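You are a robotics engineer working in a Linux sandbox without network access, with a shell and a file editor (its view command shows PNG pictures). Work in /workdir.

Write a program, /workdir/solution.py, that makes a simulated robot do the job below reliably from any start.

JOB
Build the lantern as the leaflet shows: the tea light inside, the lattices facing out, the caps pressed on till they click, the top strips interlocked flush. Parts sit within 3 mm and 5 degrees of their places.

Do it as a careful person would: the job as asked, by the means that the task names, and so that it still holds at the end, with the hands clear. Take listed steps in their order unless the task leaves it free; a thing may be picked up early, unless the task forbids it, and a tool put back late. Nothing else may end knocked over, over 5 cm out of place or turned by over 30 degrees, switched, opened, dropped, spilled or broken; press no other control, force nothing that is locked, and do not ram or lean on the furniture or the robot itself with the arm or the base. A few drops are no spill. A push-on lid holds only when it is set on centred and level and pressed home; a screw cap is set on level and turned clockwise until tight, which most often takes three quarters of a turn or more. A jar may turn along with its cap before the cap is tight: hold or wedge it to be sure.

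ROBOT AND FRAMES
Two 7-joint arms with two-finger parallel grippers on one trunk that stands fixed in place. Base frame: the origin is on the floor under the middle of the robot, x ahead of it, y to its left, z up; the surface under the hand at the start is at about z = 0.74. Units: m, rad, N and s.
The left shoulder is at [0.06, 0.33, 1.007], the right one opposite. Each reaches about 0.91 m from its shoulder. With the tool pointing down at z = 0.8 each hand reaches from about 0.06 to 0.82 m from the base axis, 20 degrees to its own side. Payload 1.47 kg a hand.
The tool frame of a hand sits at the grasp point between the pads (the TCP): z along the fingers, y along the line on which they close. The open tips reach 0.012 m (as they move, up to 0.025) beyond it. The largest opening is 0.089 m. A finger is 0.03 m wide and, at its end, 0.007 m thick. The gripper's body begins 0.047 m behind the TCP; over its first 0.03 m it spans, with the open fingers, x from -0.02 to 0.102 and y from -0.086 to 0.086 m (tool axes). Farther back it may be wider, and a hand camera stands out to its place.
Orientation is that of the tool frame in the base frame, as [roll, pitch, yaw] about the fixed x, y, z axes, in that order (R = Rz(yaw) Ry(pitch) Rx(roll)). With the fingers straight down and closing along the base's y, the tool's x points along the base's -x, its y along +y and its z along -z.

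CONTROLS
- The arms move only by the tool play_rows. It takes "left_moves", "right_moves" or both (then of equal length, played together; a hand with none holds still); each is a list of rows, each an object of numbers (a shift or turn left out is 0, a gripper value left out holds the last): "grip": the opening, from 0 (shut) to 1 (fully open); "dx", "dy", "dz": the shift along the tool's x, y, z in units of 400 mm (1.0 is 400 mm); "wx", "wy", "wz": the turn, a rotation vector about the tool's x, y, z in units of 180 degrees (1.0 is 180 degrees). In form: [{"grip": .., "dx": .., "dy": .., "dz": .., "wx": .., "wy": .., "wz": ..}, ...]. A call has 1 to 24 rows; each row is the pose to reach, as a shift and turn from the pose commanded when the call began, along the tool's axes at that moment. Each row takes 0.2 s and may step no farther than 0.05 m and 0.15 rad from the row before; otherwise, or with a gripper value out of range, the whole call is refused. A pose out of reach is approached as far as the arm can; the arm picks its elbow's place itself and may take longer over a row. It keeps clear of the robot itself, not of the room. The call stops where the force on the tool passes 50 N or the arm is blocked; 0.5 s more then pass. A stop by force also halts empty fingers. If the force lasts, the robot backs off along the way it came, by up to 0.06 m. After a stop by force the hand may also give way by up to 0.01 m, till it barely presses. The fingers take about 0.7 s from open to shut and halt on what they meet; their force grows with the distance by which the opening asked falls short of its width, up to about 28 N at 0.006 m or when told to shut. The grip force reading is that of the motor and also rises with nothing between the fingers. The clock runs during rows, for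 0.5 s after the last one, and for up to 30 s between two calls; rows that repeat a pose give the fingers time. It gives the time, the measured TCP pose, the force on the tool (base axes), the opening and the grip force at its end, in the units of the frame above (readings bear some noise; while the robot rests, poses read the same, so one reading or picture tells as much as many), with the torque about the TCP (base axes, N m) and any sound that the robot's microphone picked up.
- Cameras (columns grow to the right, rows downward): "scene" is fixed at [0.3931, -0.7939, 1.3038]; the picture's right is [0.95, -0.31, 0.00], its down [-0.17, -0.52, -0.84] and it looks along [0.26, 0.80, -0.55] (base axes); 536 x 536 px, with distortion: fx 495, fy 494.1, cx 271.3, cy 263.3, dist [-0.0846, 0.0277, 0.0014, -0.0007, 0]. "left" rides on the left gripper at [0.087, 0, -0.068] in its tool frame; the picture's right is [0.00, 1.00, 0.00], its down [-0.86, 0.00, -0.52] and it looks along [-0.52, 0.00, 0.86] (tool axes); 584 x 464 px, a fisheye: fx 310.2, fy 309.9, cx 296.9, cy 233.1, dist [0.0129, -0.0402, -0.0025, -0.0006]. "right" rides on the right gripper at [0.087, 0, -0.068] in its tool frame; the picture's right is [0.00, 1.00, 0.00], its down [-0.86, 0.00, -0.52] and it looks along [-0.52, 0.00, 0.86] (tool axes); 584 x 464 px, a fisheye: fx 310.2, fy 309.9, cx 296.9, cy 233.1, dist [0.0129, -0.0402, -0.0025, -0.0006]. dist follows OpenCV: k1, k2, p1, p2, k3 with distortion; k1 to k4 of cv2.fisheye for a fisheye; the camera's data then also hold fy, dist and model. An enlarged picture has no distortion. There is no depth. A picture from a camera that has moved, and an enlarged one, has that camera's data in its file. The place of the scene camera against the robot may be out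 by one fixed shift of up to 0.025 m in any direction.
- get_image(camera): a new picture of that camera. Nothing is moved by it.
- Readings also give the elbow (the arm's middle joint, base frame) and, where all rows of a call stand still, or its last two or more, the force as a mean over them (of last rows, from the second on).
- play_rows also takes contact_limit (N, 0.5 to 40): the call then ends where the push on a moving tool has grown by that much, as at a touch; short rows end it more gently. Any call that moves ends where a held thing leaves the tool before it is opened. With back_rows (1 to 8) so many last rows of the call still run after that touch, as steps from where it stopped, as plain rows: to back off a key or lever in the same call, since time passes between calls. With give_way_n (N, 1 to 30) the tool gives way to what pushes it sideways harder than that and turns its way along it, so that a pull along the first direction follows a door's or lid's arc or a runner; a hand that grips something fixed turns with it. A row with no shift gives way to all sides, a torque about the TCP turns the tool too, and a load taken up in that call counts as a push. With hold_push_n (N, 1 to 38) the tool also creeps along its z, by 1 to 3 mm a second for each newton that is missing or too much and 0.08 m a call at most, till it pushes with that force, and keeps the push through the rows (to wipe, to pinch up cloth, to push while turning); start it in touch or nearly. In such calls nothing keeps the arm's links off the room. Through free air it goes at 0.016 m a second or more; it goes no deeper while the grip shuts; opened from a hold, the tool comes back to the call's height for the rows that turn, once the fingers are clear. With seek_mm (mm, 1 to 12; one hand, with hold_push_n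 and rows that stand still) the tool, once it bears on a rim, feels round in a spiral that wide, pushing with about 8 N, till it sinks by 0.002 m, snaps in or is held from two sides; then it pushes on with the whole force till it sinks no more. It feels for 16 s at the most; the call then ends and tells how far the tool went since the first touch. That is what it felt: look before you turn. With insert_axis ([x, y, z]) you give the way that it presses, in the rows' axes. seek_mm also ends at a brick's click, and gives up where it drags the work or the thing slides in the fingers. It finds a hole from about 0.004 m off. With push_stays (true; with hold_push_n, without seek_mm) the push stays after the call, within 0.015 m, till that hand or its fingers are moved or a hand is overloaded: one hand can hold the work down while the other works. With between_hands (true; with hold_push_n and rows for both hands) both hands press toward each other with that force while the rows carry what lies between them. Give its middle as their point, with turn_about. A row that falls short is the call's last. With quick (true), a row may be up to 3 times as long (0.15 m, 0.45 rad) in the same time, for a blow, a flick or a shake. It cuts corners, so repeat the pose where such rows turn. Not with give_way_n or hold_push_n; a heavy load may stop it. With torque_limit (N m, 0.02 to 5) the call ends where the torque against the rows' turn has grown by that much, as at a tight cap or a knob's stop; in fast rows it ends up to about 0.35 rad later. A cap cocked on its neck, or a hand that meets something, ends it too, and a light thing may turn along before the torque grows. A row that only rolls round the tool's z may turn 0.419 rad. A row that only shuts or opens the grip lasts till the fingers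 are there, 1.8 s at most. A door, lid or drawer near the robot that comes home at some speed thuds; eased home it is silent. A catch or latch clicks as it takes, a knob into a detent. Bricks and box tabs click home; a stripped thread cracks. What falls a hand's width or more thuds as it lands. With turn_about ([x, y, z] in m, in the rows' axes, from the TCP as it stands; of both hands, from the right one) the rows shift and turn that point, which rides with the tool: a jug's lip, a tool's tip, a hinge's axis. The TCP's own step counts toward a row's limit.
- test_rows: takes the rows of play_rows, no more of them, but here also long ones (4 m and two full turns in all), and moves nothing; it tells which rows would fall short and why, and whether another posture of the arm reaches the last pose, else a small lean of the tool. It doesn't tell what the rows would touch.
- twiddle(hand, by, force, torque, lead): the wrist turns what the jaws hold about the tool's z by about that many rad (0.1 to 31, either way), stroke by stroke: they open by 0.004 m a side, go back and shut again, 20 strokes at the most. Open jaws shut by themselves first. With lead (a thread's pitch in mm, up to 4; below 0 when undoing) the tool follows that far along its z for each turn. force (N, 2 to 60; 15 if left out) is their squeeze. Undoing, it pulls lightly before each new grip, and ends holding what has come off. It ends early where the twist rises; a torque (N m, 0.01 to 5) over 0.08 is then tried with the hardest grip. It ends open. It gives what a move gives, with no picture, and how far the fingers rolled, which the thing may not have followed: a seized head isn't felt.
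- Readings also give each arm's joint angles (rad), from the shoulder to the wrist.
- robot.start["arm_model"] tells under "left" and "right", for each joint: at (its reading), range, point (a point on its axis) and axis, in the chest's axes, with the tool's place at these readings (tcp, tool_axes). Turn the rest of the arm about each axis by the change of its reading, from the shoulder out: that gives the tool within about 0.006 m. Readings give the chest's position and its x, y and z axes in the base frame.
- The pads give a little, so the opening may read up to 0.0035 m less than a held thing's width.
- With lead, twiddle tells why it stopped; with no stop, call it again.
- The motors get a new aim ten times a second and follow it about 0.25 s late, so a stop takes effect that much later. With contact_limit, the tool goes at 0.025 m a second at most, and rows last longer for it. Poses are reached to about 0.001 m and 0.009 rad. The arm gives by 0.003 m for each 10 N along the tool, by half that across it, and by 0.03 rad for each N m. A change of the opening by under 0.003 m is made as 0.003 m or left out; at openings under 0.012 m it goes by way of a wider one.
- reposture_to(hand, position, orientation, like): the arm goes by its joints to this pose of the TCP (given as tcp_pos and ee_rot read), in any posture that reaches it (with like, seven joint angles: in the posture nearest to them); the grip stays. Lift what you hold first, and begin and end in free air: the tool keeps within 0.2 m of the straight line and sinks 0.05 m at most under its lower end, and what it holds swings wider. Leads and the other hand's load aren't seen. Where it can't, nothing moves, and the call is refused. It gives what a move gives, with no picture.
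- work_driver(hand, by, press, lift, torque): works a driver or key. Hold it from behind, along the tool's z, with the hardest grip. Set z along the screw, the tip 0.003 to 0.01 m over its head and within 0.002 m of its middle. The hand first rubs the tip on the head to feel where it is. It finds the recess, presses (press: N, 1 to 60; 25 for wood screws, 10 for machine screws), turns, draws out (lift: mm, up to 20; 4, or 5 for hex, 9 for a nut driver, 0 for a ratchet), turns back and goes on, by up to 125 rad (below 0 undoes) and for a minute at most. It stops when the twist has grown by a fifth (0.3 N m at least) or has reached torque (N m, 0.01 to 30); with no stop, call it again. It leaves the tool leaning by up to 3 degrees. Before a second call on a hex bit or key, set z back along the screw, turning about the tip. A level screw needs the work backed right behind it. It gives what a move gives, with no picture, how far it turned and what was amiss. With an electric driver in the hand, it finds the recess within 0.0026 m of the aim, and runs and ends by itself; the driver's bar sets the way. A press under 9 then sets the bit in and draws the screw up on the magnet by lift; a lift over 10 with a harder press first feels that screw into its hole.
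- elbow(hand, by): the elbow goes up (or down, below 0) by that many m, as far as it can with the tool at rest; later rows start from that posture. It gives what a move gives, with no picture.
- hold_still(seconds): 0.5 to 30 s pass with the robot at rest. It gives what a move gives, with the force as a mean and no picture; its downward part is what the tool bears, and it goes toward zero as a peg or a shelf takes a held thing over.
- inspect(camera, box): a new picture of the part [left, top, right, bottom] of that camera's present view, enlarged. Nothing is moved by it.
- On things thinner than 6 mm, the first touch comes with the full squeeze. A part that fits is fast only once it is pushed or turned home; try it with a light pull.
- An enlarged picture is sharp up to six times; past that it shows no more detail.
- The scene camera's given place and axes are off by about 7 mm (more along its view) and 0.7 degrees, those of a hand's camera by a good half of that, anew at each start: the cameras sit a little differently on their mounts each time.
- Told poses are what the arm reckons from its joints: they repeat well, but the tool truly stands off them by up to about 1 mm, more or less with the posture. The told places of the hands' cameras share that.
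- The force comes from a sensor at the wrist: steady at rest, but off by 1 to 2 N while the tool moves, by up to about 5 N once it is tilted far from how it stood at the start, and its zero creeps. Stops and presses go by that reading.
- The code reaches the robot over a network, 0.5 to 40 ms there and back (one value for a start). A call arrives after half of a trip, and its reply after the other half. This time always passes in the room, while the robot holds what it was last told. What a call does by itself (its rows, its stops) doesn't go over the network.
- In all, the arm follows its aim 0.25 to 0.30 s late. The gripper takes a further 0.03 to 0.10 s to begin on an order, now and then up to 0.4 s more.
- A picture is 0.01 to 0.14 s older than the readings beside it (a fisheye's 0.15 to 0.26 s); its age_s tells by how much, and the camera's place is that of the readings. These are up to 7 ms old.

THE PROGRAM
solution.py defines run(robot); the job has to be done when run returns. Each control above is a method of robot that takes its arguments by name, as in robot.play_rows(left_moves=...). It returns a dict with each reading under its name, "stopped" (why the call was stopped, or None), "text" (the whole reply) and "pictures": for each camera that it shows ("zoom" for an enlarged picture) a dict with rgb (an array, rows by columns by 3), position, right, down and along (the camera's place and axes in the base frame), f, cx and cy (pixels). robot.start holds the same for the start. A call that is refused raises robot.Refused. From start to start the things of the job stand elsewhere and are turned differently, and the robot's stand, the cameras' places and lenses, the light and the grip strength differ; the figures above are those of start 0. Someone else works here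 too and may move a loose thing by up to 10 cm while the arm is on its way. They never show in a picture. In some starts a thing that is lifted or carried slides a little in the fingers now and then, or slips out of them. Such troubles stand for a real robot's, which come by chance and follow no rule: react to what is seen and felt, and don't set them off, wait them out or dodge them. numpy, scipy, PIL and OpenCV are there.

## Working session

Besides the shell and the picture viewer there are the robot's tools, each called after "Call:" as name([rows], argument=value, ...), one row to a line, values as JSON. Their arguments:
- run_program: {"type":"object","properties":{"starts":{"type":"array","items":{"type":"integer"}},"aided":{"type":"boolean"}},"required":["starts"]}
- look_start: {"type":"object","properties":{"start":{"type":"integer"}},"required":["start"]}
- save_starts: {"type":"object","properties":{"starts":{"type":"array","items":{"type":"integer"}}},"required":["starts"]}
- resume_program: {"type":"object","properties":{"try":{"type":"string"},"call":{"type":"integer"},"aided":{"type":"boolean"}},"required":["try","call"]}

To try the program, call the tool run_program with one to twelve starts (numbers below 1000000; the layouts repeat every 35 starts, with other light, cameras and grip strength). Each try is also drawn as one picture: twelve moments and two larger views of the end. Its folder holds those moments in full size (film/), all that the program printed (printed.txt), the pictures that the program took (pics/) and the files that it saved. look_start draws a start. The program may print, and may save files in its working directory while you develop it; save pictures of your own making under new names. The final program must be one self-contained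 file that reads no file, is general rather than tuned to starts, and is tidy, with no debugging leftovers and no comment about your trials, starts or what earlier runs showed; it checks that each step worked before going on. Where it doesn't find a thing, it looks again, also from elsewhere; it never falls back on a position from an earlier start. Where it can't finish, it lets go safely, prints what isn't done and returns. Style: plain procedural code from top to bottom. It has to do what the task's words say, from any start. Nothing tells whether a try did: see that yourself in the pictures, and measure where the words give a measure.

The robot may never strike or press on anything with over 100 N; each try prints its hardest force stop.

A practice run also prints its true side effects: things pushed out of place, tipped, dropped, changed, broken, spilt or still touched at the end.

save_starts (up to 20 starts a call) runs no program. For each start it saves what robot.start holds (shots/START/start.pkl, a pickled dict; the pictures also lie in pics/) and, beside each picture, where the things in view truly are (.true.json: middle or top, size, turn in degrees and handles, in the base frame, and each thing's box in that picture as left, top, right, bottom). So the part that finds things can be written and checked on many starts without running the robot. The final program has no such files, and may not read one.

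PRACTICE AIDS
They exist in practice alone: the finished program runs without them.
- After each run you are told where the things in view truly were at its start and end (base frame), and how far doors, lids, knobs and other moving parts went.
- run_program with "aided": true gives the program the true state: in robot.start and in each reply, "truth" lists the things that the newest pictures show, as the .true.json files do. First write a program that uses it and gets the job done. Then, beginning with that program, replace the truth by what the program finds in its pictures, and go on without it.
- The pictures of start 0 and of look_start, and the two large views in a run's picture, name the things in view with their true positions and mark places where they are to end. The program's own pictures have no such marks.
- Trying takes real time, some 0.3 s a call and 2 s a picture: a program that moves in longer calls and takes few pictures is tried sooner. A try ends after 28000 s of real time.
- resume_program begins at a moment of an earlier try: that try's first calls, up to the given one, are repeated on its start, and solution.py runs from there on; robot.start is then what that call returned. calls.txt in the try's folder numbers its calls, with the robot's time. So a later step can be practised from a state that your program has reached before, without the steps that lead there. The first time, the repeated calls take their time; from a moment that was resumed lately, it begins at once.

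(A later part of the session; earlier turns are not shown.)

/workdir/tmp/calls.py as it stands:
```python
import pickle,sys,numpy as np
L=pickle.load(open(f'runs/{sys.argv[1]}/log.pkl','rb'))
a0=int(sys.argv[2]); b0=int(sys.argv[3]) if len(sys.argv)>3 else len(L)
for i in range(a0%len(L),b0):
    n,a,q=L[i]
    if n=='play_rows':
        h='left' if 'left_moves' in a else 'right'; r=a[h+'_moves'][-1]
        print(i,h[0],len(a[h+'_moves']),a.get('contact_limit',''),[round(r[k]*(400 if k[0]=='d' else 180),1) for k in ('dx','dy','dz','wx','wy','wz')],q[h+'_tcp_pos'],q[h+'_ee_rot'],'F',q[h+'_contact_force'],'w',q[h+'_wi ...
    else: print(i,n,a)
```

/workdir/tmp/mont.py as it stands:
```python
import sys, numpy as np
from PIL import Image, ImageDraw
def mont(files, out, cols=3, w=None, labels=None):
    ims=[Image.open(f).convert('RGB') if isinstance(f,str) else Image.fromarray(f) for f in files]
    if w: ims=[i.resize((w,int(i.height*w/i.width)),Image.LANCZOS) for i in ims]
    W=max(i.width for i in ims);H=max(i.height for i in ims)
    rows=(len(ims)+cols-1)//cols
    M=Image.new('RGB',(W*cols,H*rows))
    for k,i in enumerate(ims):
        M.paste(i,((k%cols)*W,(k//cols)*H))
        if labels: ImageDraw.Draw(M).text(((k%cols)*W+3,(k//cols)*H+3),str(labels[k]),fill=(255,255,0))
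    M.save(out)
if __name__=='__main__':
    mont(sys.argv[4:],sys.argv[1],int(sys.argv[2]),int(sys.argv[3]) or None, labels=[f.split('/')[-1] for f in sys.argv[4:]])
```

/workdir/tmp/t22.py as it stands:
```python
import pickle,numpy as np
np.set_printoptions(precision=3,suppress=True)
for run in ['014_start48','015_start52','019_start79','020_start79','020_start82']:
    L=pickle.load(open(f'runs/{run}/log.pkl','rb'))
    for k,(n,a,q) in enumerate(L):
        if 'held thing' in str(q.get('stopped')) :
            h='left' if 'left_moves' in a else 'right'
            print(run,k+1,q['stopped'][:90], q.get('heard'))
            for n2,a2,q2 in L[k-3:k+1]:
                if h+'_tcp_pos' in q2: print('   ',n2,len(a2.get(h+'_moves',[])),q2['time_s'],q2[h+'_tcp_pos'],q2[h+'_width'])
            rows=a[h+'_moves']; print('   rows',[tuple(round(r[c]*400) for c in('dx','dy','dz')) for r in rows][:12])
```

Call:
run_program(starts=[128,111,106,130,115,109,123,127,112,131,103,104])

```text
start 128: the program ran to its end; ended at 675 s after 361 calls; force stops 0; side effects: none; picture: runs/023_start128/film.png
truly, at the start (base frame, m): lantern base middle [0.759, 0.208, 0.751], turned 103.0 degrees; battery tea light middle [0.483, 0.218, 0.76], turned 150.0 degrees; grooved post middle [0.57, 0.08, 0.826], turned -180.0 degrees; lattice panel middle [0.58, 0.43, 0.806], turned -90.0 degrees; notched strip middle [0.6, -0.22, 0.748], turned -171.0 degrees; grooved post middle [0.635, 0.08, 0.826], turned 90.0 degrees; lattice panel middle [0.64, 0.43, 0.806], turned -90.0 degrees; notched strip middle [0.561, 0.292, 0.748], turned 151.0 degrees; grooved post middle [0.7, 0.08, 0.826], turned 90.0 degrees; lattice panel middle [0.7, 0.43, 0.806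], turned -90.0 degrees; notched strip middle [0.662, -0.044, 0.748], turned -61.0 degrees; grooved post middle [0.765, 0.08, 0.826], turned -180.0 degrees; lattice panel middle [0.76, 0.43, 0.806], turned -90.0 degrees; notched strip middle [0.736, -0.064, 0.748], turned -99.0 degrees; lantern top frame middle [0.726, 0.606, 0.747], turned 5.0 degrees; cherry cap middle [0.573, 0.213, 0.749], turned -176.0 degrees
truly, at the end (base frame, m): lantern base middle [0.622, 0.255, 0.751], turned 113.0 degrees; battery tea light middle [0.622, 0.255, 0.776], turned 142.0 degrees; grooved post middle [0.55, 0.284, 0.83], turned -67.0 degrees; lattice panel middle [0.644, 0.204, 0.824], turned 23.0 degrees; notched strip middle [0.642, 0.263, 0.901], turned 113.0 degrees; grooved post middle [0.652, 0.327, 0.83], turned -157.0 degrees; lattice panel middle [0.673, 0.276, 0.824], turned 113.0 degrees; notched strip middle [0.499, 0.33, 0.748], turned 154.0 degrees; grooved post middle [0.594, 0.182, 0.83], turned 23.0 degrees; lattice panel middle [0.572, 0.233, 0.824], turned -67.0 degrees; notched strip middle [0.662, -0.044, 0.748], turned -61.0 degrees; grooved post middle [0.695, 0.225, 0.83], turned 114.0 degrees; lattice panel middle [0.601, 0.306, 0.824], turned -157.0 degrees; notched strip middle [0.736, -0.064, 0.748], turned -99.0 degrees; lantern top frame middle [0.623, 0.255, 0.894], turned -67.0 degrees; cherry cap middle [0.695, 0.225, 0.911], turned -154.0 degrees
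358 Trouble: no lower strip was found
358 Trouble: no lower strip was found
358 Trouble: no lower strip was found
358 Trouble: no lower strip was found
358 Trouble: no lower strip was found
358 The lantern is not finished: gave up on fit next

start 111: the program ran to its end; ended at 925 s after 485 calls; force stops 0; side effects: none; picture: runs/023_start111/film.png
truly, at the start (base frame, m): lantern base middle [0.679, 0.144, 0.751], turned -81.0 degrees; battery tea light middle [0.504, -0.125, 0.76], turned 76.0 degrees; grooved post middle [0.57, -0.02, 0.826], turned -180.0 degrees; lattice panel middle [0.58, 0.33, 0.806], turned -90.0 degrees; notched strip middle [0.606, -0.173, 0.748], turned 112.0 degrees; grooved post middle [0.635, -0.02, 0.826], turned 90.0 degrees; lattice panel middle [0.64, 0.33, 0.806], turned -90.0 degrees; notched strip middle [0.541, 0.174, 0.748], turned 66.0 degrees; grooved post middle [0.7, -0.02, 0.826], turned 90.0 degrees; lattice panel middle [0.7, 0.33, 0.806], turned -90.0 degrees; notched strip middle [0.679, -0.135, 0.748], turned -83.0 degrees; grooved post middle [0.765, -0.02, 0.826], turned -180.0 degrees; lattice panel middle [0.76, 0.33, 0.806], turned -90.0 degrees; notched strip middle [0.834, -0.075, 0.748], turned -77.0 degrees; lantern top frame middle [0.761, 0.523, 0.747], turned -32.0 degrees; cherry cap middle [0.545, -0.188, 0.749], turned 175.0 degrees
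truly, at the end (base frame, m): lantern base middle [0.561, 0.106, 0.751], turned -91.0 degrees; battery tea light middle [0.56, 0.106, 0.776], turned 46.0 degrees; grooved post middle [0.616, 0.161, 0.83], turned 179.0 degrees; lattice panel middle [0.616, 0.106, 0.824], turned 89.0 degrees; notched strip middle [0.54, 0.106, 0.901], turned -90.0 degrees; grooved post middle [0.505, 0.051, 0.83], turned -1.0 degrees; lattice panel middle [0.56, 0.051, 0.824], turned -1.0 degrees; notched strip middle [0.582, 0.106, 0.901], turned -90.0 degrees; grooved post middle [0.615, 0.05, 0.83], turned 89.0 degrees; lattice panel middle [0.506, 0.106, 0.824], turned -91.0 degrees; notched strip middle [0.561, 0.085, 0.901], turned 0.0 degrees; grooved post middle [0.506, 0.161, 0.83], turned -91.0 degrees; lattice panel middle [0.561, 0.161, 0.824], turned 179.0 degrees; notched strip middle [0.561, 0.127, 0.901], turned 180.0 degrees; lantern top frame middle [0.561, 0.106, 0.894], turned -90.0 degrees; cherry cap middle [0.616, 0.161, 0.911], turned 144.0 degrees
377 Trouble: the lower strip is not in the fingers
484 The lantern is built.

start 106: the program ran to its end; ended at 734 s after 415 calls; force stops 0; side effects: none; picture: runs/023_start106/film.png
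truly, at the start (base frame, m): lantern base middle [0.699, 0.162, 0.751], turned 37.0 degrees; battery tea light middle [0.476, 0.234, 0.76], turned -155.0 degrees; grooved post middle [0.52, 0.03, 0.826], turned -180.0 degrees; lattice panel middle [0.53, 0.38, 0.806], turned -90.0 degrees; notched strip middle [0.869, -0.062, 0.748], turned -37.0 degrees; grooved post middle [0.585, 0.03, 0.826], turned 90.0 degrees; lattice panel middle [0.59, 0.38, 0.806], turned -90.0 degrees; notched strip middle [0.519, -0.196, 0.748], turned 42.0 degrees; grooved post middle [0.65, 0.03, 0.826], turned 90.0 degrees; lattice panel middle [0.65, 0.38, 0.806], turned -90.0 degrees; notched strip middle [0.639, -0.072, 0.748], turned -76.0 degrees; grooved post middle [0.715, 0.03, 0.826], turned -180.0 degrees; lattice panel middle [0.71, 0.38, 0.806], turned -90.0 degrees; notched strip middle [0.595, -0.088, 0.748], turned -95.0 degrees; lantern top frame middle [0.589, 0.589, 0.747], turned -76.0 degrees; cherry cap middle [0.521, -0.055, 0.749], turned -156.0 degrees
truly, at the end (base frame, m): lantern base middle [0.608, 0.193, 0.751], turned 40.0 degrees; battery tea light middle [0.609, 0.193, 0.776], turned -175.0 degrees; grooved post middle [0.615, 0.27, 0.83], turned -140.0 degrees; lattice panel middle [0.644, 0.151, 0.824], turned 40.0 degrees; notched strip middle [0.595, 0.209, 0.901], turned 40.0 degrees; grooved post middle [0.531, 0.2, 0.83], turned -50.0 degrees; lattice panel middle [0.651, 0.228, 0.824], turned 130.0 degrees; notched strip middle [0.622, 0.177, 0.901], turned 40.0 degrees; grooved post middle [0.602, 0.115, 0.83], turned 39.0 degrees; lattice panel middle [0.573, 0.235, 0.824], turned -140.0 degrees; notched strip middle [0.592, 0.179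, 0.901], turned -50.0 degrees; grooved post middle [0.686, 0.186, 0.83], turned 130.0 degrees; lattice panel middle [0.567, 0.157, 0.824], turned -50.0 degrees; notched strip middle [0.624, 0.206, 0.901], turned -50.0 degrees; lantern top frame middle [0.608, 0.193, 0.894], turned -140.0 degrees; cherry cap middle [0.615, 0.27, 0.911], turned -145.0 degrees
413 The lantern is built.

start 130: the program ran to its end; ended at 825 s after 430 calls; force stops 0; side effects: none; picture: runs/023_start130/film.png
truly, at the start (base frame, m): 
truly, at the end (base frame, m): lantern base middle [0.563, 0.078, 0.751], turned -179.0 degrees; battery tea light middle [0.562, 0.078, 0.776], turned -27.0 degrees; grooved post middle [0.617, 0.134, 0.829], turned -178.0 degrees; lattice panel middle [0.618, 0.079, 0.824], turned 91.0 degrees; notched strip middle [0.542, 0.077, 0.901], turned -88.0 degrees; grooved post middle [0.509, 0.021, 0.83], turned 1.0 degrees; lattice panel middle [0.564, 0.023, 0.824], turned 1.0 degrees; notched strip middle [0.584, 0.078, 0.901], turned -88.0 degrees; grooved post middle [0.619, 0.024, 0.83], turned 92.0 degrees; lattice panel middle [0.562, 0.133, 0.824], turned -178.0 degrees; notched strip middle [0.562, 0.099, 0.901], turned -178.0 degrees; grooved post middle [0.506, 0.131, 0.83], turned -88.0 degrees; lattice panel middle [0.508, 0.076, 0.824], turned 91.0 degrees; notched strip middle [0.564, 0.057, 0.901], turned -178.0 degrees; lantern top frame middle [0.563, 0.078, 0.894], turned -178.0 degrees; cherry cap middle [0.509, 0.021, 0.911], turned -23.0 degrees
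429 The lantern is built.

start 115: the program ran to its end; ended at 601 s after 272 calls; force stops 0; side effects: none; picture: runs/023_start115/film.png
truly, at the start (base frame, m): lantern base middle [0.69, 0.095, 0.751], turned 158.0 degrees; battery tea light middle [0.461, -0.021, 0.76], turned -134.0 degrees; grooved post middle [0.52, -0.07, 0.826], turned -180.0 degrees; lattice panel middle [0.53, 0.28, 0.806], turned -90.0 degrees; notched strip middle [0.852, -0.11, 0.748], turned 57.0 degrees; grooved post middle [0.585, -0.07, 0.826], turned 90.0 degrees; lattice panel middle [0.59, 0.28, 0.806], turned -90.0 degrees; notched strip middle [0.446, -0.286, 0.748], turned -61.0 degrees; grooved post middle [0.65, -0.07, 0.826], turned 90.0 degrees; lattice panel middle [0.65, 0.28, 0.806], turned -90.0 degrees; notched strip middle [0.591, -0.169, 0.748], turned -87.0 degrees; grooved post middle [0.715, -0.07, 0.826], turned -180.0 degrees; lattice panel middle [0.71, 0.28, 0.806], turned -90.0 degrees; notched strip middle [0.723, -0.177, 0.748], turned -79.0 degrees; lantern top frame middle [0.577, 0.478, 0.747], turned 154.0 degrees; cherry cap middle [0.747, -0.286, 0.749], turned -131.0 degrees
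truly, at the end (base frame, m): lantern base middle [0.551, 0.073, 0.751], turned 150.0 degrees; battery tea light middle [0.552, 0.073, 0.776], turned 166.0 degrees; grooved post middle [0.611, -0.031, 0.761], turned -91.0 degrees; lattice panel middle [0.53, 0.28, 0.806], turned -90.0 degrees; notched strip middle [0.852, -0.11, 0.748], turned 57.0 degrees; grooved post middle [0.476, 0.053, 0.83], turned -30.0 degrees; lattice panel middle [0.59, 0.28, 0.806], turned -90.0 degrees; notched strip middle [0.446, -0.286, 0.748], turned -61.0 degrees; grooved post middle [0.572, -0.002, 0.83], turned 60.0 degrees; lattice panel middle [0.65, 0.28, 0.806], turned -90.0 degrees; notched strip middle [0.591, -0.169, 0.748], turned -87.0 degrees; grooved post middle [0.531, 0.149, 0.83], turned -120.0 degrees; lattice panel middle [0.71, 0.28, 0.806], turned -90.0 degrees; notched strip middle [0.723, -0.177, 0.748], turned -79.0 degrees; lantern top frame middle [0.577, 0.478, 0.747], turned 154.0 degrees; cherry cap middle [0.747, -0.286, 0.749], turned -131.0 degrees
131 Trouble: the post is not in the fingers
165 Trouble: the post is not to be found
200 Trouble: the post is not to be found
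234 Trouble: the post is not to be found
270 Trouble: the post is not to be found
270 The lantern is not finished: gave up on fit next

start 109: the program ran to its end; ended at 758 s after 415 calls; force stops 0; side effects: none; picture: runs/023_start109/film.png
truly, at the start (base frame, m): 
truly, at the end (base frame, m): lantern base middle [0.526, 0.123, 0.751], turned 67.0 degrees; battery tea light middle [0.525, 0.124, 0.776], turned 130.0 degrees; grooved post middle [0.454, 0.094, 0.83], turned -24.0 degrees; lattice panel middle [0.547, 0.174, 0.824], turned 157.0 degrees; notched strip middle [0.534, 0.143, 0.901], turned -23.0 degrees; grooved post middle [0.598, 0.153, 0.83], turned 158.0 degrees; lattice panel middle [0.576, 0.102, 0.824], turned 67.0 degrees; notched strip middle [0.518, 0.104, 0.901], turned -23.0 degrees; grooved post middle [0.555, 0.051, 0.83], turned 68.0 degrees; lattice panel middle [0.475, 0.144, 0.824], turned -112.0 degrees; notched strip middle [0.507, 0.132, 0.901], turned -113.0 degrees; grooved post middle [0.496, 0.195, 0.83], turned -113.0 degrees; lattice panel middle [0.505, 0.072, 0.824], turned -23.0 degrees; notched strip middle [0.545, 0.116, 0.901], turned -113.0 degrees; lantern top frame middle [0.526, 0.124, 0.894], turned 157.0 degrees; cherry cap middle [0.598, 0.153, 0.911], turned -163.0 degrees
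414 The lantern is built.

start 123: the program ran to its end; ended at 887 s after 472 calls; force stops 0; side effects: none; picture: runs/023_start123/film.png
truly, at the start (base frame, m): lantern base middle [0.72, 0.215, 0.751], turned 97.0 degrees; battery tea light middle [0.449, -0.186, 0.76], turned 134.0 degrees; grooved post middle [0.52, 0.03, 0.826], turned -180.0 degrees; lattice panel middle [0.53, 0.38, 0.806], turned -90.0 degrees; notched strip middle [0.506, 0.196, 0.748], turned 78.0 degrees; grooved post middle [0.585, 0.03, 0.826], turned 90.0 degrees; lattice panel middle [0.59, 0.38, 0.806], turned -90.0 degrees; notched strip middle [0.465, -0.079, 0.748], turned 25.0 degrees; grooved post middle [0.65, 0.03, 0.826], turned 90.0 degrees; lattice panel middle [0.65, 0.38, 0.806], turned -90.0 degrees; notched strip middle [0.569, -0.142, 0.748], turned -87.0 degrees; grooved post middle [0.715, 0.03, 0.826], turned -180.0 degrees; lattice panel middle [0.71, 0.38, 0.806], turned -90.0 degrees; notched strip middle [0.667, -0.118, 0.748], turned -108.0 degrees; lantern top frame middle [0.538, 0.561, 0.747], turned -104.0 degrees; cherry cap middle [0.59, -0.283, 0.749], turned -106.0 degrees
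truly, at the end (base frame, m): lantern base middle [0.491, 0.144, 0.751], turned 74.0 degrees; battery tea light middle [0.491, 0.144, 0.776], turned 88.0 degrees; grooved post middle [0.454, 0.212, 0.83], turned -106.0 degrees; lattice panel middle [0.507, 0.197, 0.824], turned 164.0 degrees; notched strip middle [0.486, 0.124, 0.901], turned -16.0 degrees; grooved post middle [0.559, 0.181, 0.83], turned 164.0 degrees; lattice panel middle [0.476, 0.091, 0.824], turned -16.0 degrees; notched strip middle [0.498, 0.164, 0.901], turned -16.0 degrees; grooved post middle [0.423, 0.106, 0.83], turned -16.0 degrees; lattice panel middle [0.438, 0.159, 0.824], turned -106.0 degrees; notched strip middle [0.512, 0.138, 0.901], turned -106.0 degrees; grooved post middle [0.529, 0.076, 0.83], turned 75.0 degrees; lattice panel middle [0.544, 0.128, 0.824], turned 74.0 degrees; notched strip middle [0.472, 0.15, 0.901], turned -106.0 degrees; lantern top frame middle [0.492, 0.144, 0.894], turned 164.0 degrees; cherry cap middle [0.423, 0.106, 0.911], turned -155.0 degrees
178 Trouble: the panel does not go into its place
470 The lantern is built.

start 127: the program ran to its end; ended at 549 s after 233 calls; force stops 0; side effects: none; picture: runs/023_start127/film.png
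truly, at the start (base frame, m): lantern base middle [0.699, 0.078, 0.751], turned -79.0 degrees; battery tea light middle [0.463, 0.26, 0.76], turned 122.0 degrees; grooved post middle [0.52, -0.07, 0.826], turned -180.0 degrees; lattice panel middle [0.53, 0.28, 0.806], turned -90.0 degrees; notched strip middle [0.534, 0.17, 0.748], turned 2.0 degrees; grooved post middle [0.585, -0.07, 0.826], turned 90.0 degrees; lattice panel middle [0.59, 0.28, 0.806], turned -90.0 degrees; notched strip middle [0.483, -0.004, 0.748], turned -1.0 degrees; grooved post middle [0.65, -0.07, 0.826], turned 90.0 degrees; lattice panel middle [0.65, 0.28, 0.806], turned -90.0 degrees; notched strip middle [0.569, -0.23, 0.748], turned -90.0 degrees; grooved post middle [0.715, -0.07, 0.826], turned -180.0 degrees; lattice panel middle [0.71, 0.28, 0.806], turned -90.0 degrees; notched strip middle [0.657, -0.234, 0.748], turned -89.0 degrees; lantern top frame middle [0.703, 0.457, 0.747], turned 49.0 degrees; cherry cap middle [0.584, 0.051, 0.749], turned -162.0 degrees
truly, at the end (base frame, m): lantern base middle [0.56, 0.065, 0.751], turned -71.0 degrees; battery tea light middle [0.56, -0.035, 0.766], turned -53.0 degrees; grooved post middle [0.52, -0.07, 0.826], turned -180.0 degrees; lattice panel middle [0.525, 0.28, 0.806], turned -90.0 degrees; notched strip middle [0.463, -0.131, 0.748], turned -45.0 degrees; grooved post middle [0.585, -0.07, 0.826], turned 90.0 degrees; lattice panel middle [0.59, 0.28, 0.806], turned -90.0 degrees; notched strip middle [0.421, -0.211, 0.748], turned -90.0 degrees; grooved post middle [0.65, -0.07, 0.826], turned 90.0 degrees; lattice panel middle [0.65, 0.28, 0.806], turned -90.0 degrees; notched strip middle [0.569, -0.23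, 0.748], turned -90.0 degrees; grooved post middle [0.715, -0.07, 0.826], turned -180.0 degrees; lattice panel middle [0.71, 0.28, 0.806], turned -90.0 degrees; notched strip middle [0.657, -0.234, 0.748], turned -89.0 degrees; lantern top frame middle [0.703, 0.457, 0.747], turned 49.0 degrees; cherry cap middle [0.442, -0.049, 0.749], turned 168.0 degrees
92 Trouble: the light is not in the fingers
128 Trouble: the light is not to be found
162 Trouble: the light is not to be found
197 Trouble: the light is not to be found
232 Trouble: the light is not to be found
232 The lantern is not finished: gave up on fit next

start 112: the program ran to its end; ended at 852 s after 446 calls; force stops 0; side effects: none; picture: runs/023_start112/film.png
truly, at the start (base frame, m): 
truly, at the end (base frame, m): lantern base middle [0.518, 0.109, 0.751], turned -103.0 degrees; battery tea light middle [0.519, 0.109, 0.776], turned 61.0 degrees; grooved post middle [0.584, 0.15, 0.83], turned 167.0 degrees; lattice panel middle [0.572, 0.096, 0.824], turned 77.0 degrees; notched strip middle [0.524, 0.129, 0.901], turned 167.0 degrees; grooved post middle [0.453, 0.067, 0.83], turned -13.0 degrees; lattice panel middle [0.531, 0.162, 0.824], turned 167.0 degrees; notched strip middle [0.514, 0.088, 0.901], turned 167.0 degrees; grooved post middle [0.56, 0.043, 0.83], turned 78.0 degrees; lattice panel middle [0.465, 0.12, 0.824], turned -103.0 degrees; notched strip middle [0.54, 0.104, 0.901], turned -103.0 degrees; grooved post middle [0.477, 0.174, 0.83], turned -103.0 degrees; lattice panel middle [0.507, 0.055, 0.824], turned -13.0 degrees; notched strip middle [0.498, 0.114, 0.901], turned -103.0 degrees; lantern top frame middle [0.519, 0.109, 0.894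], turned -103.0 degrees; cherry cap middle [0.477, 0.174, 0.911], turned -104.0 degrees
445 The lantern is built.

start 131: the program ran to its end; ended at 698 s after 384 calls; force stops 0; side effects: none; picture: runs/023_start131/film.png
truly, at the start (base frame, m): 
truly, at the end (base frame, m): lantern base middle [0.623, 0.251, 0.751], turned -82.0 degrees; battery tea light middle [0.623, 0.252, 0.776], turned 162.0 degrees; grooved post middle [0.561, 0.298, 0.83], turned -82.0 degrees; lattice panel middle [0.678, 0.259, 0.824], turned 98.0 degrees; notched strip middle [0.603, 0.248, 0.901], turned -82.0 degrees; grooved post middle [0.685, 0.204, 0.83], turned 97.0 degrees; lattice panel middle [0.631, 0.197, 0.824], turned 8.0 degrees; notched strip middle [0.645, 0.254, 0.901], turned -82.0 degrees; grooved post middle [0.577, 0.189, 0.83], turned 8.0 degrees; lattice panel middle [0.616, 0.306, 0.824], turned -172.0 degrees; notched strip middle [0.627, 0.23, 0.901], turned 8.0 degrees; grooved post middle [0.671, 0.313, 0.83], turned -172.0 degrees; lattice panel middle [0.569, 0.244, 0.824], turned -82.0 degrees; notched strip middle [0.621, 0.272, 0.901], turned 8.0 degrees; lantern top frame middle [0.624, 0.251, 0.894], turned -172.0 degrees; cherry cap middle [0.671, 0.313, 0.911], turned 45.0 degrees
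382 The lantern is built.

start 103: the program ran to its end; ended at 730 s after 398 calls; force stops 0; side effects: none; picture: runs/023_start103/film.png
truly, at the start (base frame, m): lantern base middle [0.518, 0.192, 0.751], turned 125.0 degrees; battery tea light middle [0.355, 0.493, 0.76], turned 13.0 degrees; grooved post middle [0.42, 0.03, 0.826], turned -180.0 degrees; lattice panel middle [0.43, 0.38, 0.806], turned -90.0 degrees; notched strip middle [0.722, -0.072, 0.748], turned 49.0 degrees; grooved post middle [0.485, 0.03, 0.826], turned 90.0 degrees; lattice panel middle [0.49, 0.38, 0.806], turned -90.0 degrees; notched strip middle [0.408, -0.184, 0.748], turned -169.0 degrees; grooved post middle [0.55, 0.03, 0.826], turned 90.0 degrees; lattice panel middle [0.55, 0.38, 0.806], turned -90.0 degrees; notched strip middle [0.473, -0.07, 0.748], turned -96.0 degrees; grooved post middle [0.615, 0.03, 0.826], turned -180.0 degrees; lattice panel middle [0.61, 0.38, 0.806], turned -90.0 degrees; notched strip middle [0.56, -0.075, 0.748], turned -61.0 degrees; lantern top frame middle [0.604, 0.558, 0.747], turned -112.0 degrees; cherry cap middle [0.387, -0.047, 0.749], turned 163.0 degrees
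truly, at the end (base frame, m): lantern base middle [0.44, 0.181, 0.751], turned 125.0 degrees; battery tea light middle [0.44, 0.181, 0.776], turned -42.0 degrees; grooved post middle [0.453, 0.258, 0.83], turned -145.0 degrees; lattice panel middle [0.485, 0.212, 0.824], turned 125.0 degrees; notched strip middle [0.452, 0.164, 0.901], turned 35.0 degrees; grooved post middle [0.363, 0.195, 0.83], turned -55.0 degrees; lattice panel middle [0.408, 0.227, 0.824], turned -145.0 degrees; notched strip middle [0.428, 0.198, 0.901], turned -145.0 degrees; grooved post middle [0.426, 0.104, 0.83], turned 35.0 degrees; lattice panel middle [0.471, 0.136, 0.824], turned 35.0 degrees; notched strip middle [0.457, 0.193, 0.901], turned -55.0 degrees; grooved post middle [0.516, 0.167, 0.83], turned 123.0 degrees; lattice panel middle [0.395, 0.149, 0.824], turned -55.0 degrees; notched strip middle [0.423, 0.169, 0.901], turned -55.0 degrees; lantern top frame middle [0.44, 0.181, 0.894], turned -145.0 degrees; cherry cap middle [0.453, 0.258, 0.911], turned 168.0 degrees
396 The lantern is built.

start 104: the program ran to its end; ended at 809 s after 445 calls; force stops 0; side effects: none; picture: runs/023_start104/film.png
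truly, at the start (base frame, m): 
truly, at the end (base frame, m): lantern base middle [0.579, 0.126, 0.751], turned -29.0 degrees; battery tea light middle [0.578, 0.126, 0.776], turned 52.0 degrees; grooved post middle [0.654, 0.148, 0.83], turned 151.0 degrees; lattice panel middle [0.628, 0.1, 0.824], turned 61.0 degrees; notched strip middle [0.59, 0.145, 0.901], turned 151.0 degrees; grooved post middle [0.505, 0.105, 0.83], turned -29.0 degrees; notched strip middle [0.57, 0.108, 0.901], turned 151.0 degrees; grooved post middle [0.601, 0.052, 0.83], turned 61.0 degrees; lattice panel middle [0.553, 0.078, 0.824], turned -29.0 degrees; notched strip middle [0.598, 0.116, 0.901], turned 61.0 degrees; grooved post middle [0.558, 0.201, 0.83], turned -119.0 degrees; lattice panel middle [0.531, 0.153, 0.824], turned -119.0 degrees; notched strip middle [0.561, 0.137, 0.901], turned -119.0 degrees; lantern top frame middle [0.58, 0.126, 0.894], turned -119.0 degrees; cherry cap middle [0.558, 0.201, 0.911], turned 125.0 degrees; cherry cap middle [0.654, 0.148, 0.911], turned -81.0 degrees
444 The lantern is built.
```

```bash
cd /workdir && sed -i "s/for run in \[.*\]:/import sys\nfor run in sys.argv[1:]:/" tmp/t22.py && python3 tmp/t22.py 023_start115 023_start127 023_start111 | cut -c1-200; grep -n "side\|strip" runs/023_start128/trace.txt | cut -c1-110 | head -24; grep -B8 -A3 "Trouble" runs/023_start111/trace.txt | cut -c1-130; ls runs/023_start127/film
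```

```text
023_start115 131 stopped in row 4 (left hand): the held thing left the tool; the commanded pose is now the  None
    play_rows 7 279.4 [0.5193, -0.0716, 0.8681] 0.0359
    play_rows 1 280.4 [0.5194, -0.0716, 0.868] 0.0219
    play_rows 5 281.9 [0.5194, -0.0718, 0.8906] 0.0219
    play_rows 18 283.4 [0.5188, -0.0712, 1.0254] 0.0
   rows [(0, 0, -36), (0, 0, -72), (0, 0, -108), (0, 0, -144), (0, 0, -180), (0, 0, -180), (21, -33, -180), (43, -66, -180), (64, -99, -180), (86, -132, -180), (107, -166, -180), (107, -166, -180)]
023_start127 92 stopped in row 18 (left hand): the held thing left the tool; the commanded pose is now the thud
    play_rows 6 226.6 [0.4607, 0.259, 0.7777] 0.0515
    play_rows 1 228.1 [0.4605, 0.2595, 0.7776] 0.0368
    play_rows 3 229.2 [0.4609, 0.2596, 0.7874] 0.0368
    play_rows 23 233.5 [0.5537, 0.0671, 0.9068] 0.0
   rows [(4, 0, -30), (9, -1, -61), (13, -1, -91), (17, -1, -121), (17, -1, -121), (33, 4, -118), (49, 10, -115), (65, 15, -112), (81, 21, -109), (97, 27, -106), (113, 32, -103), (129, 38, -100)]
023_start111 377 stopped in row 6 (left hand): the held thing left the tool; the commanded pose is now the  thud
    play_rows 7 696.3 [0.5161, -0.2476, 0.7697] 0.0226
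    play_rows 1 697.2 [0.5159, -0.2475, 0.7699] 0.0081
    play_rows 3 698.4 [0.5159, -0.2473, 0.7803] 0.0081
    play_rows 19 700.3 [0.509, -0.2301, 0.9778] 0.0
   rows [(4, -1, -40), (7, -3, -79), (11, -4, -119), (14, -6, -158), (18, -7, -198), (18, -7, -198), (-3, -39, -205), (-24, -70, -212), (-46, -102, -219), (-67, -133, -225), (-88, -165, -232), (-109, 
2:  side lower strip 38
3:  side upper strip -30
4:  side upper strip -37
19:aside cap left -0.0 [0.63 0.17] [ 0.52 -0.03]
22:aside cap left -0.0 [0.57 0.21] [ 0.5  -0.09]
292:lower strip left 0.52 1
293:    #68 lower_strip m=0.93 [ 2.16 -1.1  -0.54 -0.05  0.04 -0.95]
294:  side lower strip 56
295:    #69 lower_strip m=0.85 [-0.21 -1.04 -0.46 -0.01 -0.01  0.45]
299:    #70 lower_strip m=0.94 [-1.15  0.91 -0.15 -0.05 -0.02  0.11]
303:    #71 lower_strip m=0.89 [-1.2   0.89  0.64 -0.07 -0.37  0.07]
307:    #72 lower_strip m=0.93 [-1.14  1.01  0.33  0.01 -0.42 -0.  ]
312:    #73 lower_strip m=0.97 [-0.52 -0.   -0.35  0.1   0.02 -0.3 ]
315:Trouble: no lower strip was found
317:Trouble: no lower strip was found
319:Trouble: no lower strip was found
321:Trouble: no lower strip was found
323:Trouble: no lower strip was found
    #75 lower_strip m=0.96 [ 0.42 -0.24 -0.26 -0.64  0.19  0.14]
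  seat 0.96 [ 0.42 -0.24 -0.26 -0.64  0.19  0.14]
== call 366 step t=675 wall=921
lower strip left 0.17 1
    #76 lower_strip m=0.97 [-1.73  1.58 -0.94  0.15  0.03 -0.04]
  side lower strip 92
    #77 lower_strip m=0.94 [ 0.16 -1.86 -1.12 -0.01 -0.03 -0.06]
  width 0.0081 [0.1, -0.1, 0.6] 27.5 [ 0.29  0.74 -0.37 -6.51  0.45  5.22]
Trouble: the lower strip is not in the fingers
== call 377 step t=700 wall=941
again lower strip [ 0.51 -0.23  0.95] [ 0.52 -0.24  0.74]
  side lower strip 34
00_0s.png
01_29s.png
02_53s.png
03_85s.png
04_130s.png
05_164s.png
06_204s.png
07_252s.png
08_300s.png
09_381s.png
10_455s.png
11_549s.png
```

```bash
cd /workdir && grep -v "lantern m=" runs/023_start123/trace.txt | awk '/^panel/{n++} n>=1 && n<=3' | cut -c1-75 | head -64 | awk '{printf "%s | ", $0} NR%3==0{print ""}'; echo; grep -v "lantern m=" runs/023_start127/trace.txt | sed -n '/^site/,/Trouble/p' | cut -c1-100
```

```text
panel left -0.0 0 |     #29 panel m=0.93 [ 1.91 -0.84 -0.35  0.16  0.05 -0.1 ] |   width 0.0059 [0.6, 0.3, 0.5] 26.9 [ 0.99 -0.24  0.08  0.6  -2.    5.48] | 
    #30 panel m=0.78 [-2.13  1.39 -3.5   0.2   0.41 -0.78] |     #30 panel m=0.97 [ 0.61  0.41 24.27  0.17  1.41  0.15] |   align [-4.62  0.69 22.64 -3.21 25.01  3.58] | 
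    #31 panel m=0.94 [ 0.34  0.53 -0.53 -0.05  0.19 -0.32] |   align [ 0.18 -0.25  0.04  1.89  8.37  3.  ] |     #32 panel m=0.94 [ 0.23  0.31 -0.26 -0.02  0.02 -0.06] | 
  align [  0.66  -0.28 -20.01   1.22   3.61   6.29] |   down 3 90.6 [1.7, 0.3, 2.6] |   down 6 83.5 [1.9, 0.1, 2.5] | 
    #33 panel m=0.64 [ 6.89  0.29  2.62 -1.38 -0.24  0.02] |     #33 panel m=0.69 [-2.66  0.74 -0.18  0.29 -6.65 -0.74] |   align [ -10.73  -11.88   -4.05    7.98 -116.16 -191.88] | 
    #34 panel m=0.73 [-4.31 -0.21  3.72 -0.19 -0.43 -0.09] |     #34 panel m=0.78 [ -1.69  -0.15  -0.71  -0.15 -10.62  -0.21] |   align [  24.33    0.2     1.55    5.27 -184.44   -9.63] | 
    #35 panel m=0.76 [-0.37  0.21  0.36 -0.15 -0.09 -0.1 ] |     #35 panel m=0.95 [-3.19  0.01 20.78 -0.01 -0.55 -0.05] |   align [-2.23 -1.63 20.27 -6.07 -4.11  5.62] | 
    #36 panel m=0.88 [ 0.47 -0.17 -0.62 -0.02 -0.14 -0.01] |   align [-0.    1.87 -1.46 -3.44 -7.53  7.39] | Trouble: the panel does not go into its place | 
== call 178 step t=360 wall=535 | panel left -0.0 1 |     #37 panel m=0.77 [-16.07   1.72  -1.25   0.15   0.14   0.41] | 
    #37 panel m=0.77 [-16.07   3.41  -0.98   6.15   0.12   0.42] |   width 0.0059 [-0.2, -0.3, 1.2] 26.8 [ 0.31 -0.72 -0.92  1.05 -3.4  -2.79] |     #38 panel m=0.67 [ 1.68  0.59 -0.05 -0.06  0.13  0.21] | 
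    #38 panel m=0.81 [ 2.94  0.56  1.45 -0.13  8.44  0.27] |   align [  18.07   -0.79    1.2    -5.5  -149.19   -0.5 ] |     #39 panel m=0.81 [ 0.31  0.02 -0.66  0.02  0.14  0.05] | 
    #39 panel m=0.81 [ 0.31  0.02 -0.66  0.02  0.14  0.05] |   align [ 0.52  0.45  0.29  2.74 -2.78  3.63] |     #40 panel m=0.79 [ 0.54  0.01 -0.26  0.04  0.11  0.01] | 
    #40 panel m=0.79 [ 0.54  0.01 -0.26  0.04  0.11  0.01] |   align [-1.67 -0.21  0.94  1.74 -4.4   3.71] |     #41 panel m=0.84 [-1.32  0.39 -7.53 -0.11  0.44 -0.39] | 
    #41 panel m=0.94 [ -2.82   0.18 -10.08   0.1    4.65  -0.13] |   align [  7.94   0.28 -10.2    3.97 -83.98  -4.49] |     #42 panel m=0.92 [ 0.03 -0.09  0.05 -0.01 -0.02 -0.07] | 
  align [ 0.21 -0.04  0.18  2.42 -1.81  3.14] |   down 3 0.4 [-0.3, 0.4, 1.1] |     #43 panel m=1.00 [ 0.01 -0.08  0.31  0.09 -0.01  0.03] | 
  seat 1.0 [ 0.01 -0.08  0.31  0.09 -0.01  0.03] | == call 208 step t=423 wall=615 | panel left -0.0 3 | 
    #44 panel m=0.96 [ 1.16 -0.98 -0.39  0.   -0.03  0.08] |   width 0.0059 [0.9, 0.4, 0.4] 26.8 [1.54 0.22 0.04 1.59 0.   1.61] |     #45 panel m=0.98 [-0.55  0.82 -0.62  0.13 -0.38 -0.04] | 
  align [ 2.35  0.34 -0.28 -2.59 -3.21 -3.7 ] |     #46 panel m=0.97 [ 0.31  0.83 -0.79  0.08 -0.04 -0.04] |   align [ 0.26 -0.36 -0.94 -0.48 -0.24 -5.79] | 
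  down 3 0.2 [0.3, 0.1, 0.7] |     #47 panel m=1.00 [-0.1   0.05  0.03 -0.06 -0.03  0.1 ] |   seat 1.0 [-0.1   0.05  0.03 -0.06 -0.03  0.1 ] | 
== call 226 step t=455 wall=661 | 
site [0.7  0.08] [0.56 0.07]
aside lower strip left 0.0 [0.53 0.17] [ 0.46 -0.13]
    #1 lower_strip m=0.96 [-0.7   0.18  0.09  0.03 -0.01 -0.01]
  side lower strip 56
    #2 lower_strip m=0.83 [ 0.02 -1.54 -0.61  0.03  0.01 -0.08]
  width 0.008 [-0.4, -0.1, 0.3] 27.5 [-0.18  0.1  -0.02  3.61  4.99 -6.45]
aside lower strip left 0.0 [ 0.48 -0.  ] [ 0.42 -0.21]
    #3 lower_strip m=0.95 [-1.82 -0.47 -0.3   0.01  0.   -1.  ]
  side lower strip 50
    #4 lower_strip m=0.91 [ 0.41 -0.67 -0.82  0.01  0.18  0.07]
  width 0.008 [-0.4, -0.1, 0.3] 28.0 [ 0.33  0.45 -0.33  3.59 -2.01 -4.29]
aside cap left -0.0 [0.58 0.05] [ 0.44 -0.05]
    #5 cap m=0.82 [-0.66 -1.42  0.49  0.    0.   -0.  ]
  width 0.0196 [-0.4, 0.0, 0.3] 27.7 [ 0.28  0.25 -0.14 -0.59  0.   -4.8 ]
  recess left -0.5 [ 0.  0. -1.]
  dragged False [0.7, -0.1, 0.3]
== call 85 step t=217 wall=332
light left 0.17 0
    #8 light m=0.92 [-0.96 -1.25  2.28  0.   -0.02  0.  ]
  width 0.0368 [-0.2, -0.2, 3.2] 28.1 [ 0.16 -0.14  0.18  0.31  0.47  1.58]
Trouble: the light is not in the fingers
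```

```bash
cd /workdir && python3 tmp/mont.py tmp/m.png 4 480 runs/023_start123/ov_032.jpg runs/023_start123/ov_033.jpg runs/023_start123/ov_034.jpg runs/023_start123/ov_035.jpg runs/023_start123/ov_036.jpg runs/023_start123/ov_037.jpg runs/023_start123/ov_038.jpg runs/023_start123/ov_042.jpg; python3 tmp/calls.py 023_start123 156 182 | cut -c1-150
```

```text
156 l 1  [0.0, 0.0, 0.0, 0.0, 0.0, 0.0] [0.7094, 0.3791, 0.8529] [-3.141, 0.002, -1.578] F [0.6, 0.3, 0.5] w 0.0059  
157 l 5 10 [0.0, -0.0, -22.0, 0.0, 0.0, 0.0] [0.7091, 0.379, 0.8749] [3.14, 0.002, -1.578] F [0.2, 0.4, 0.0] w 0.0059  
158 l 22  [280.9, 200.7, -156.3, 0.0, -0.1, -84.4] [0.507, 0.099, 1.0319] [-3.14, 0.0, -0.099] F [-0.1, 0.4, 0.2] w 0.0059  
159 inspect {'camera': 'left', 'box': [109, 83, 490, 464]}
160 l 3  [-1.9, -1.0, -22.5, -0.2, -1.4, -0.2] [0.5053, 0.1006, 1.0545] [3.14, 0.019, -0.101] F [0.0, 0.1, 0.0] w 0.0059  
161 inspect {'camera': 'left', 'box': [129, 77, 469, 417]}
162 l 2  [0.1, 0.2, -0.0, 0.0, 0.0, 0.0] [0.5053, 0.1006, 1.0543] [3.14, 0.019, -0.099] F [0.1, 0.4, 0.0] w 0.0059  
163 l 10 3 [0.7, -0.1, 29.0, 0.0, 0.0, 0.0] [0.5053, 0.1006, 1.0453] [3.14, 0.021, -0.101] F [0.0, 0.3, 0.8] w 0.0059  ["stopped in row 5 (left hand):
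164 inspect {'camera': 'left', 'box': [127, 75, 470, 417]}
165 l 3  [1.0, 0.1, 20.0, 0.0, 0.0, 0.0] [0.5074, 0.0998, 1.0294] [3.136, 0.024, -0.099] F [1.8, 0.2, 6.7] w 0.0059  
166 l 10 3 [0.5, -0.0, 18.1, 0.0, 0.0, 0.0] [0.5065, 0.0997, 1.0103] [3.137, 0.028, -0.099] F [1.2, 0.3, 4.9] w 0.0059  
167 l 23 3 [2.8, -0.3, 110.0, 0.0, 0.0, 0.0] [0.5071, 0.1, 0.9849] [3.135, 0.028, -0.098] F [1.7, 0.3, 2.6] w 0.0059  ["stopped in row 8 (left hand): 
168 l 17 6 [2.1, -0.2, 84.6, 0.0, 0.0, 0.0] [0.507, 0.0993, 0.9778] [3.135, 0.029, -0.098] F [1.9, 0.1, 2.5] w 0.0059  ["stopped in row 4 (left hand):
169 l 11 8 [-1.3, 0.1, -51.6, 0.0, 0.0, 0.0] [0.5059, 0.0996, 1.028] [3.136, 0.026, -0.1] F [0.0, 0.2, -0.1] w 0.0059  
170 inspect {'camera': 'left', 'box': [127, 76, 467, 417]}
171 l 8  [-26.4, 11.9, 2.4, -0.5, 6.6, 11.0] [0.4784, 0.0908, 1.0261] [3.131, -0.092, -0.284] F [0.1, -0.1, 0.2] w 0.0059  
172 inspect {'camera': 'left', 'box': [136, 104, 460, 429]}
173 l 5  [-0.4, 0.4, 0.4, 0.3, 10.6, 0.6] [0.4774, 0.0911, 1.0262] [-3.138, -0.281, -0.302] F [0.0, 0.2, 0.9] w 0.0059  
174 inspect {'camera': 'left', 'box': [146, 139, 453, 447]}
175 l 3  [3.5, 1.8, -20.1, 0.0, 0.0, 0.0] [0.4748, 0.0885, 1.0466] [-3.14, -0.279, -0.302] F [-0.3, 0.1, 0.7] w 0.0059  
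176 inspect {'camera': 'left', 'box': [157, 139, 431, 413]}
177 l 2  [-1.6, -2.4, 1.1, -0.1, 0.4, -0.5] [0.4749, 0.092, 1.0444] [3.138, -0.286, -0.292] F [0.2, 0.2, 0.7] w 0.0059  
178 l 24  [100.8, -346.1, 161.2, -21.1, 0.1, 71.2] [0.7103, 0.3818, 0.9164] [3.14, -0.288, -1.585] F [0.1, -0.1, 0.7] w 0.0059  
179 l 6 4 [-7.4, -0.1, 24.9, 0.0, 0.0, 0.0] [0.7102, 0.3821, 0.8906] [3.14, -0.288, -1.583] F [-0.1, 0.1, 0.3] w 0.0059  
180 l 1  [0.0, 0.0, 0.0, 0.0, 0.0, 0.0] [0.7102, 0.3821, 0.892] [3.139, -0.286, -1.585] F [0.0, 0.3, 0.9] w 0.02  
181 l 5  [0.1, 0.0, -40.0, 0.0, 0.0, 0.0] [0.7109, 0.3937, 0.9295] [3.139, -0.286, -1.583] F [0.3, 0.2, 0.7] w 0.02  
```

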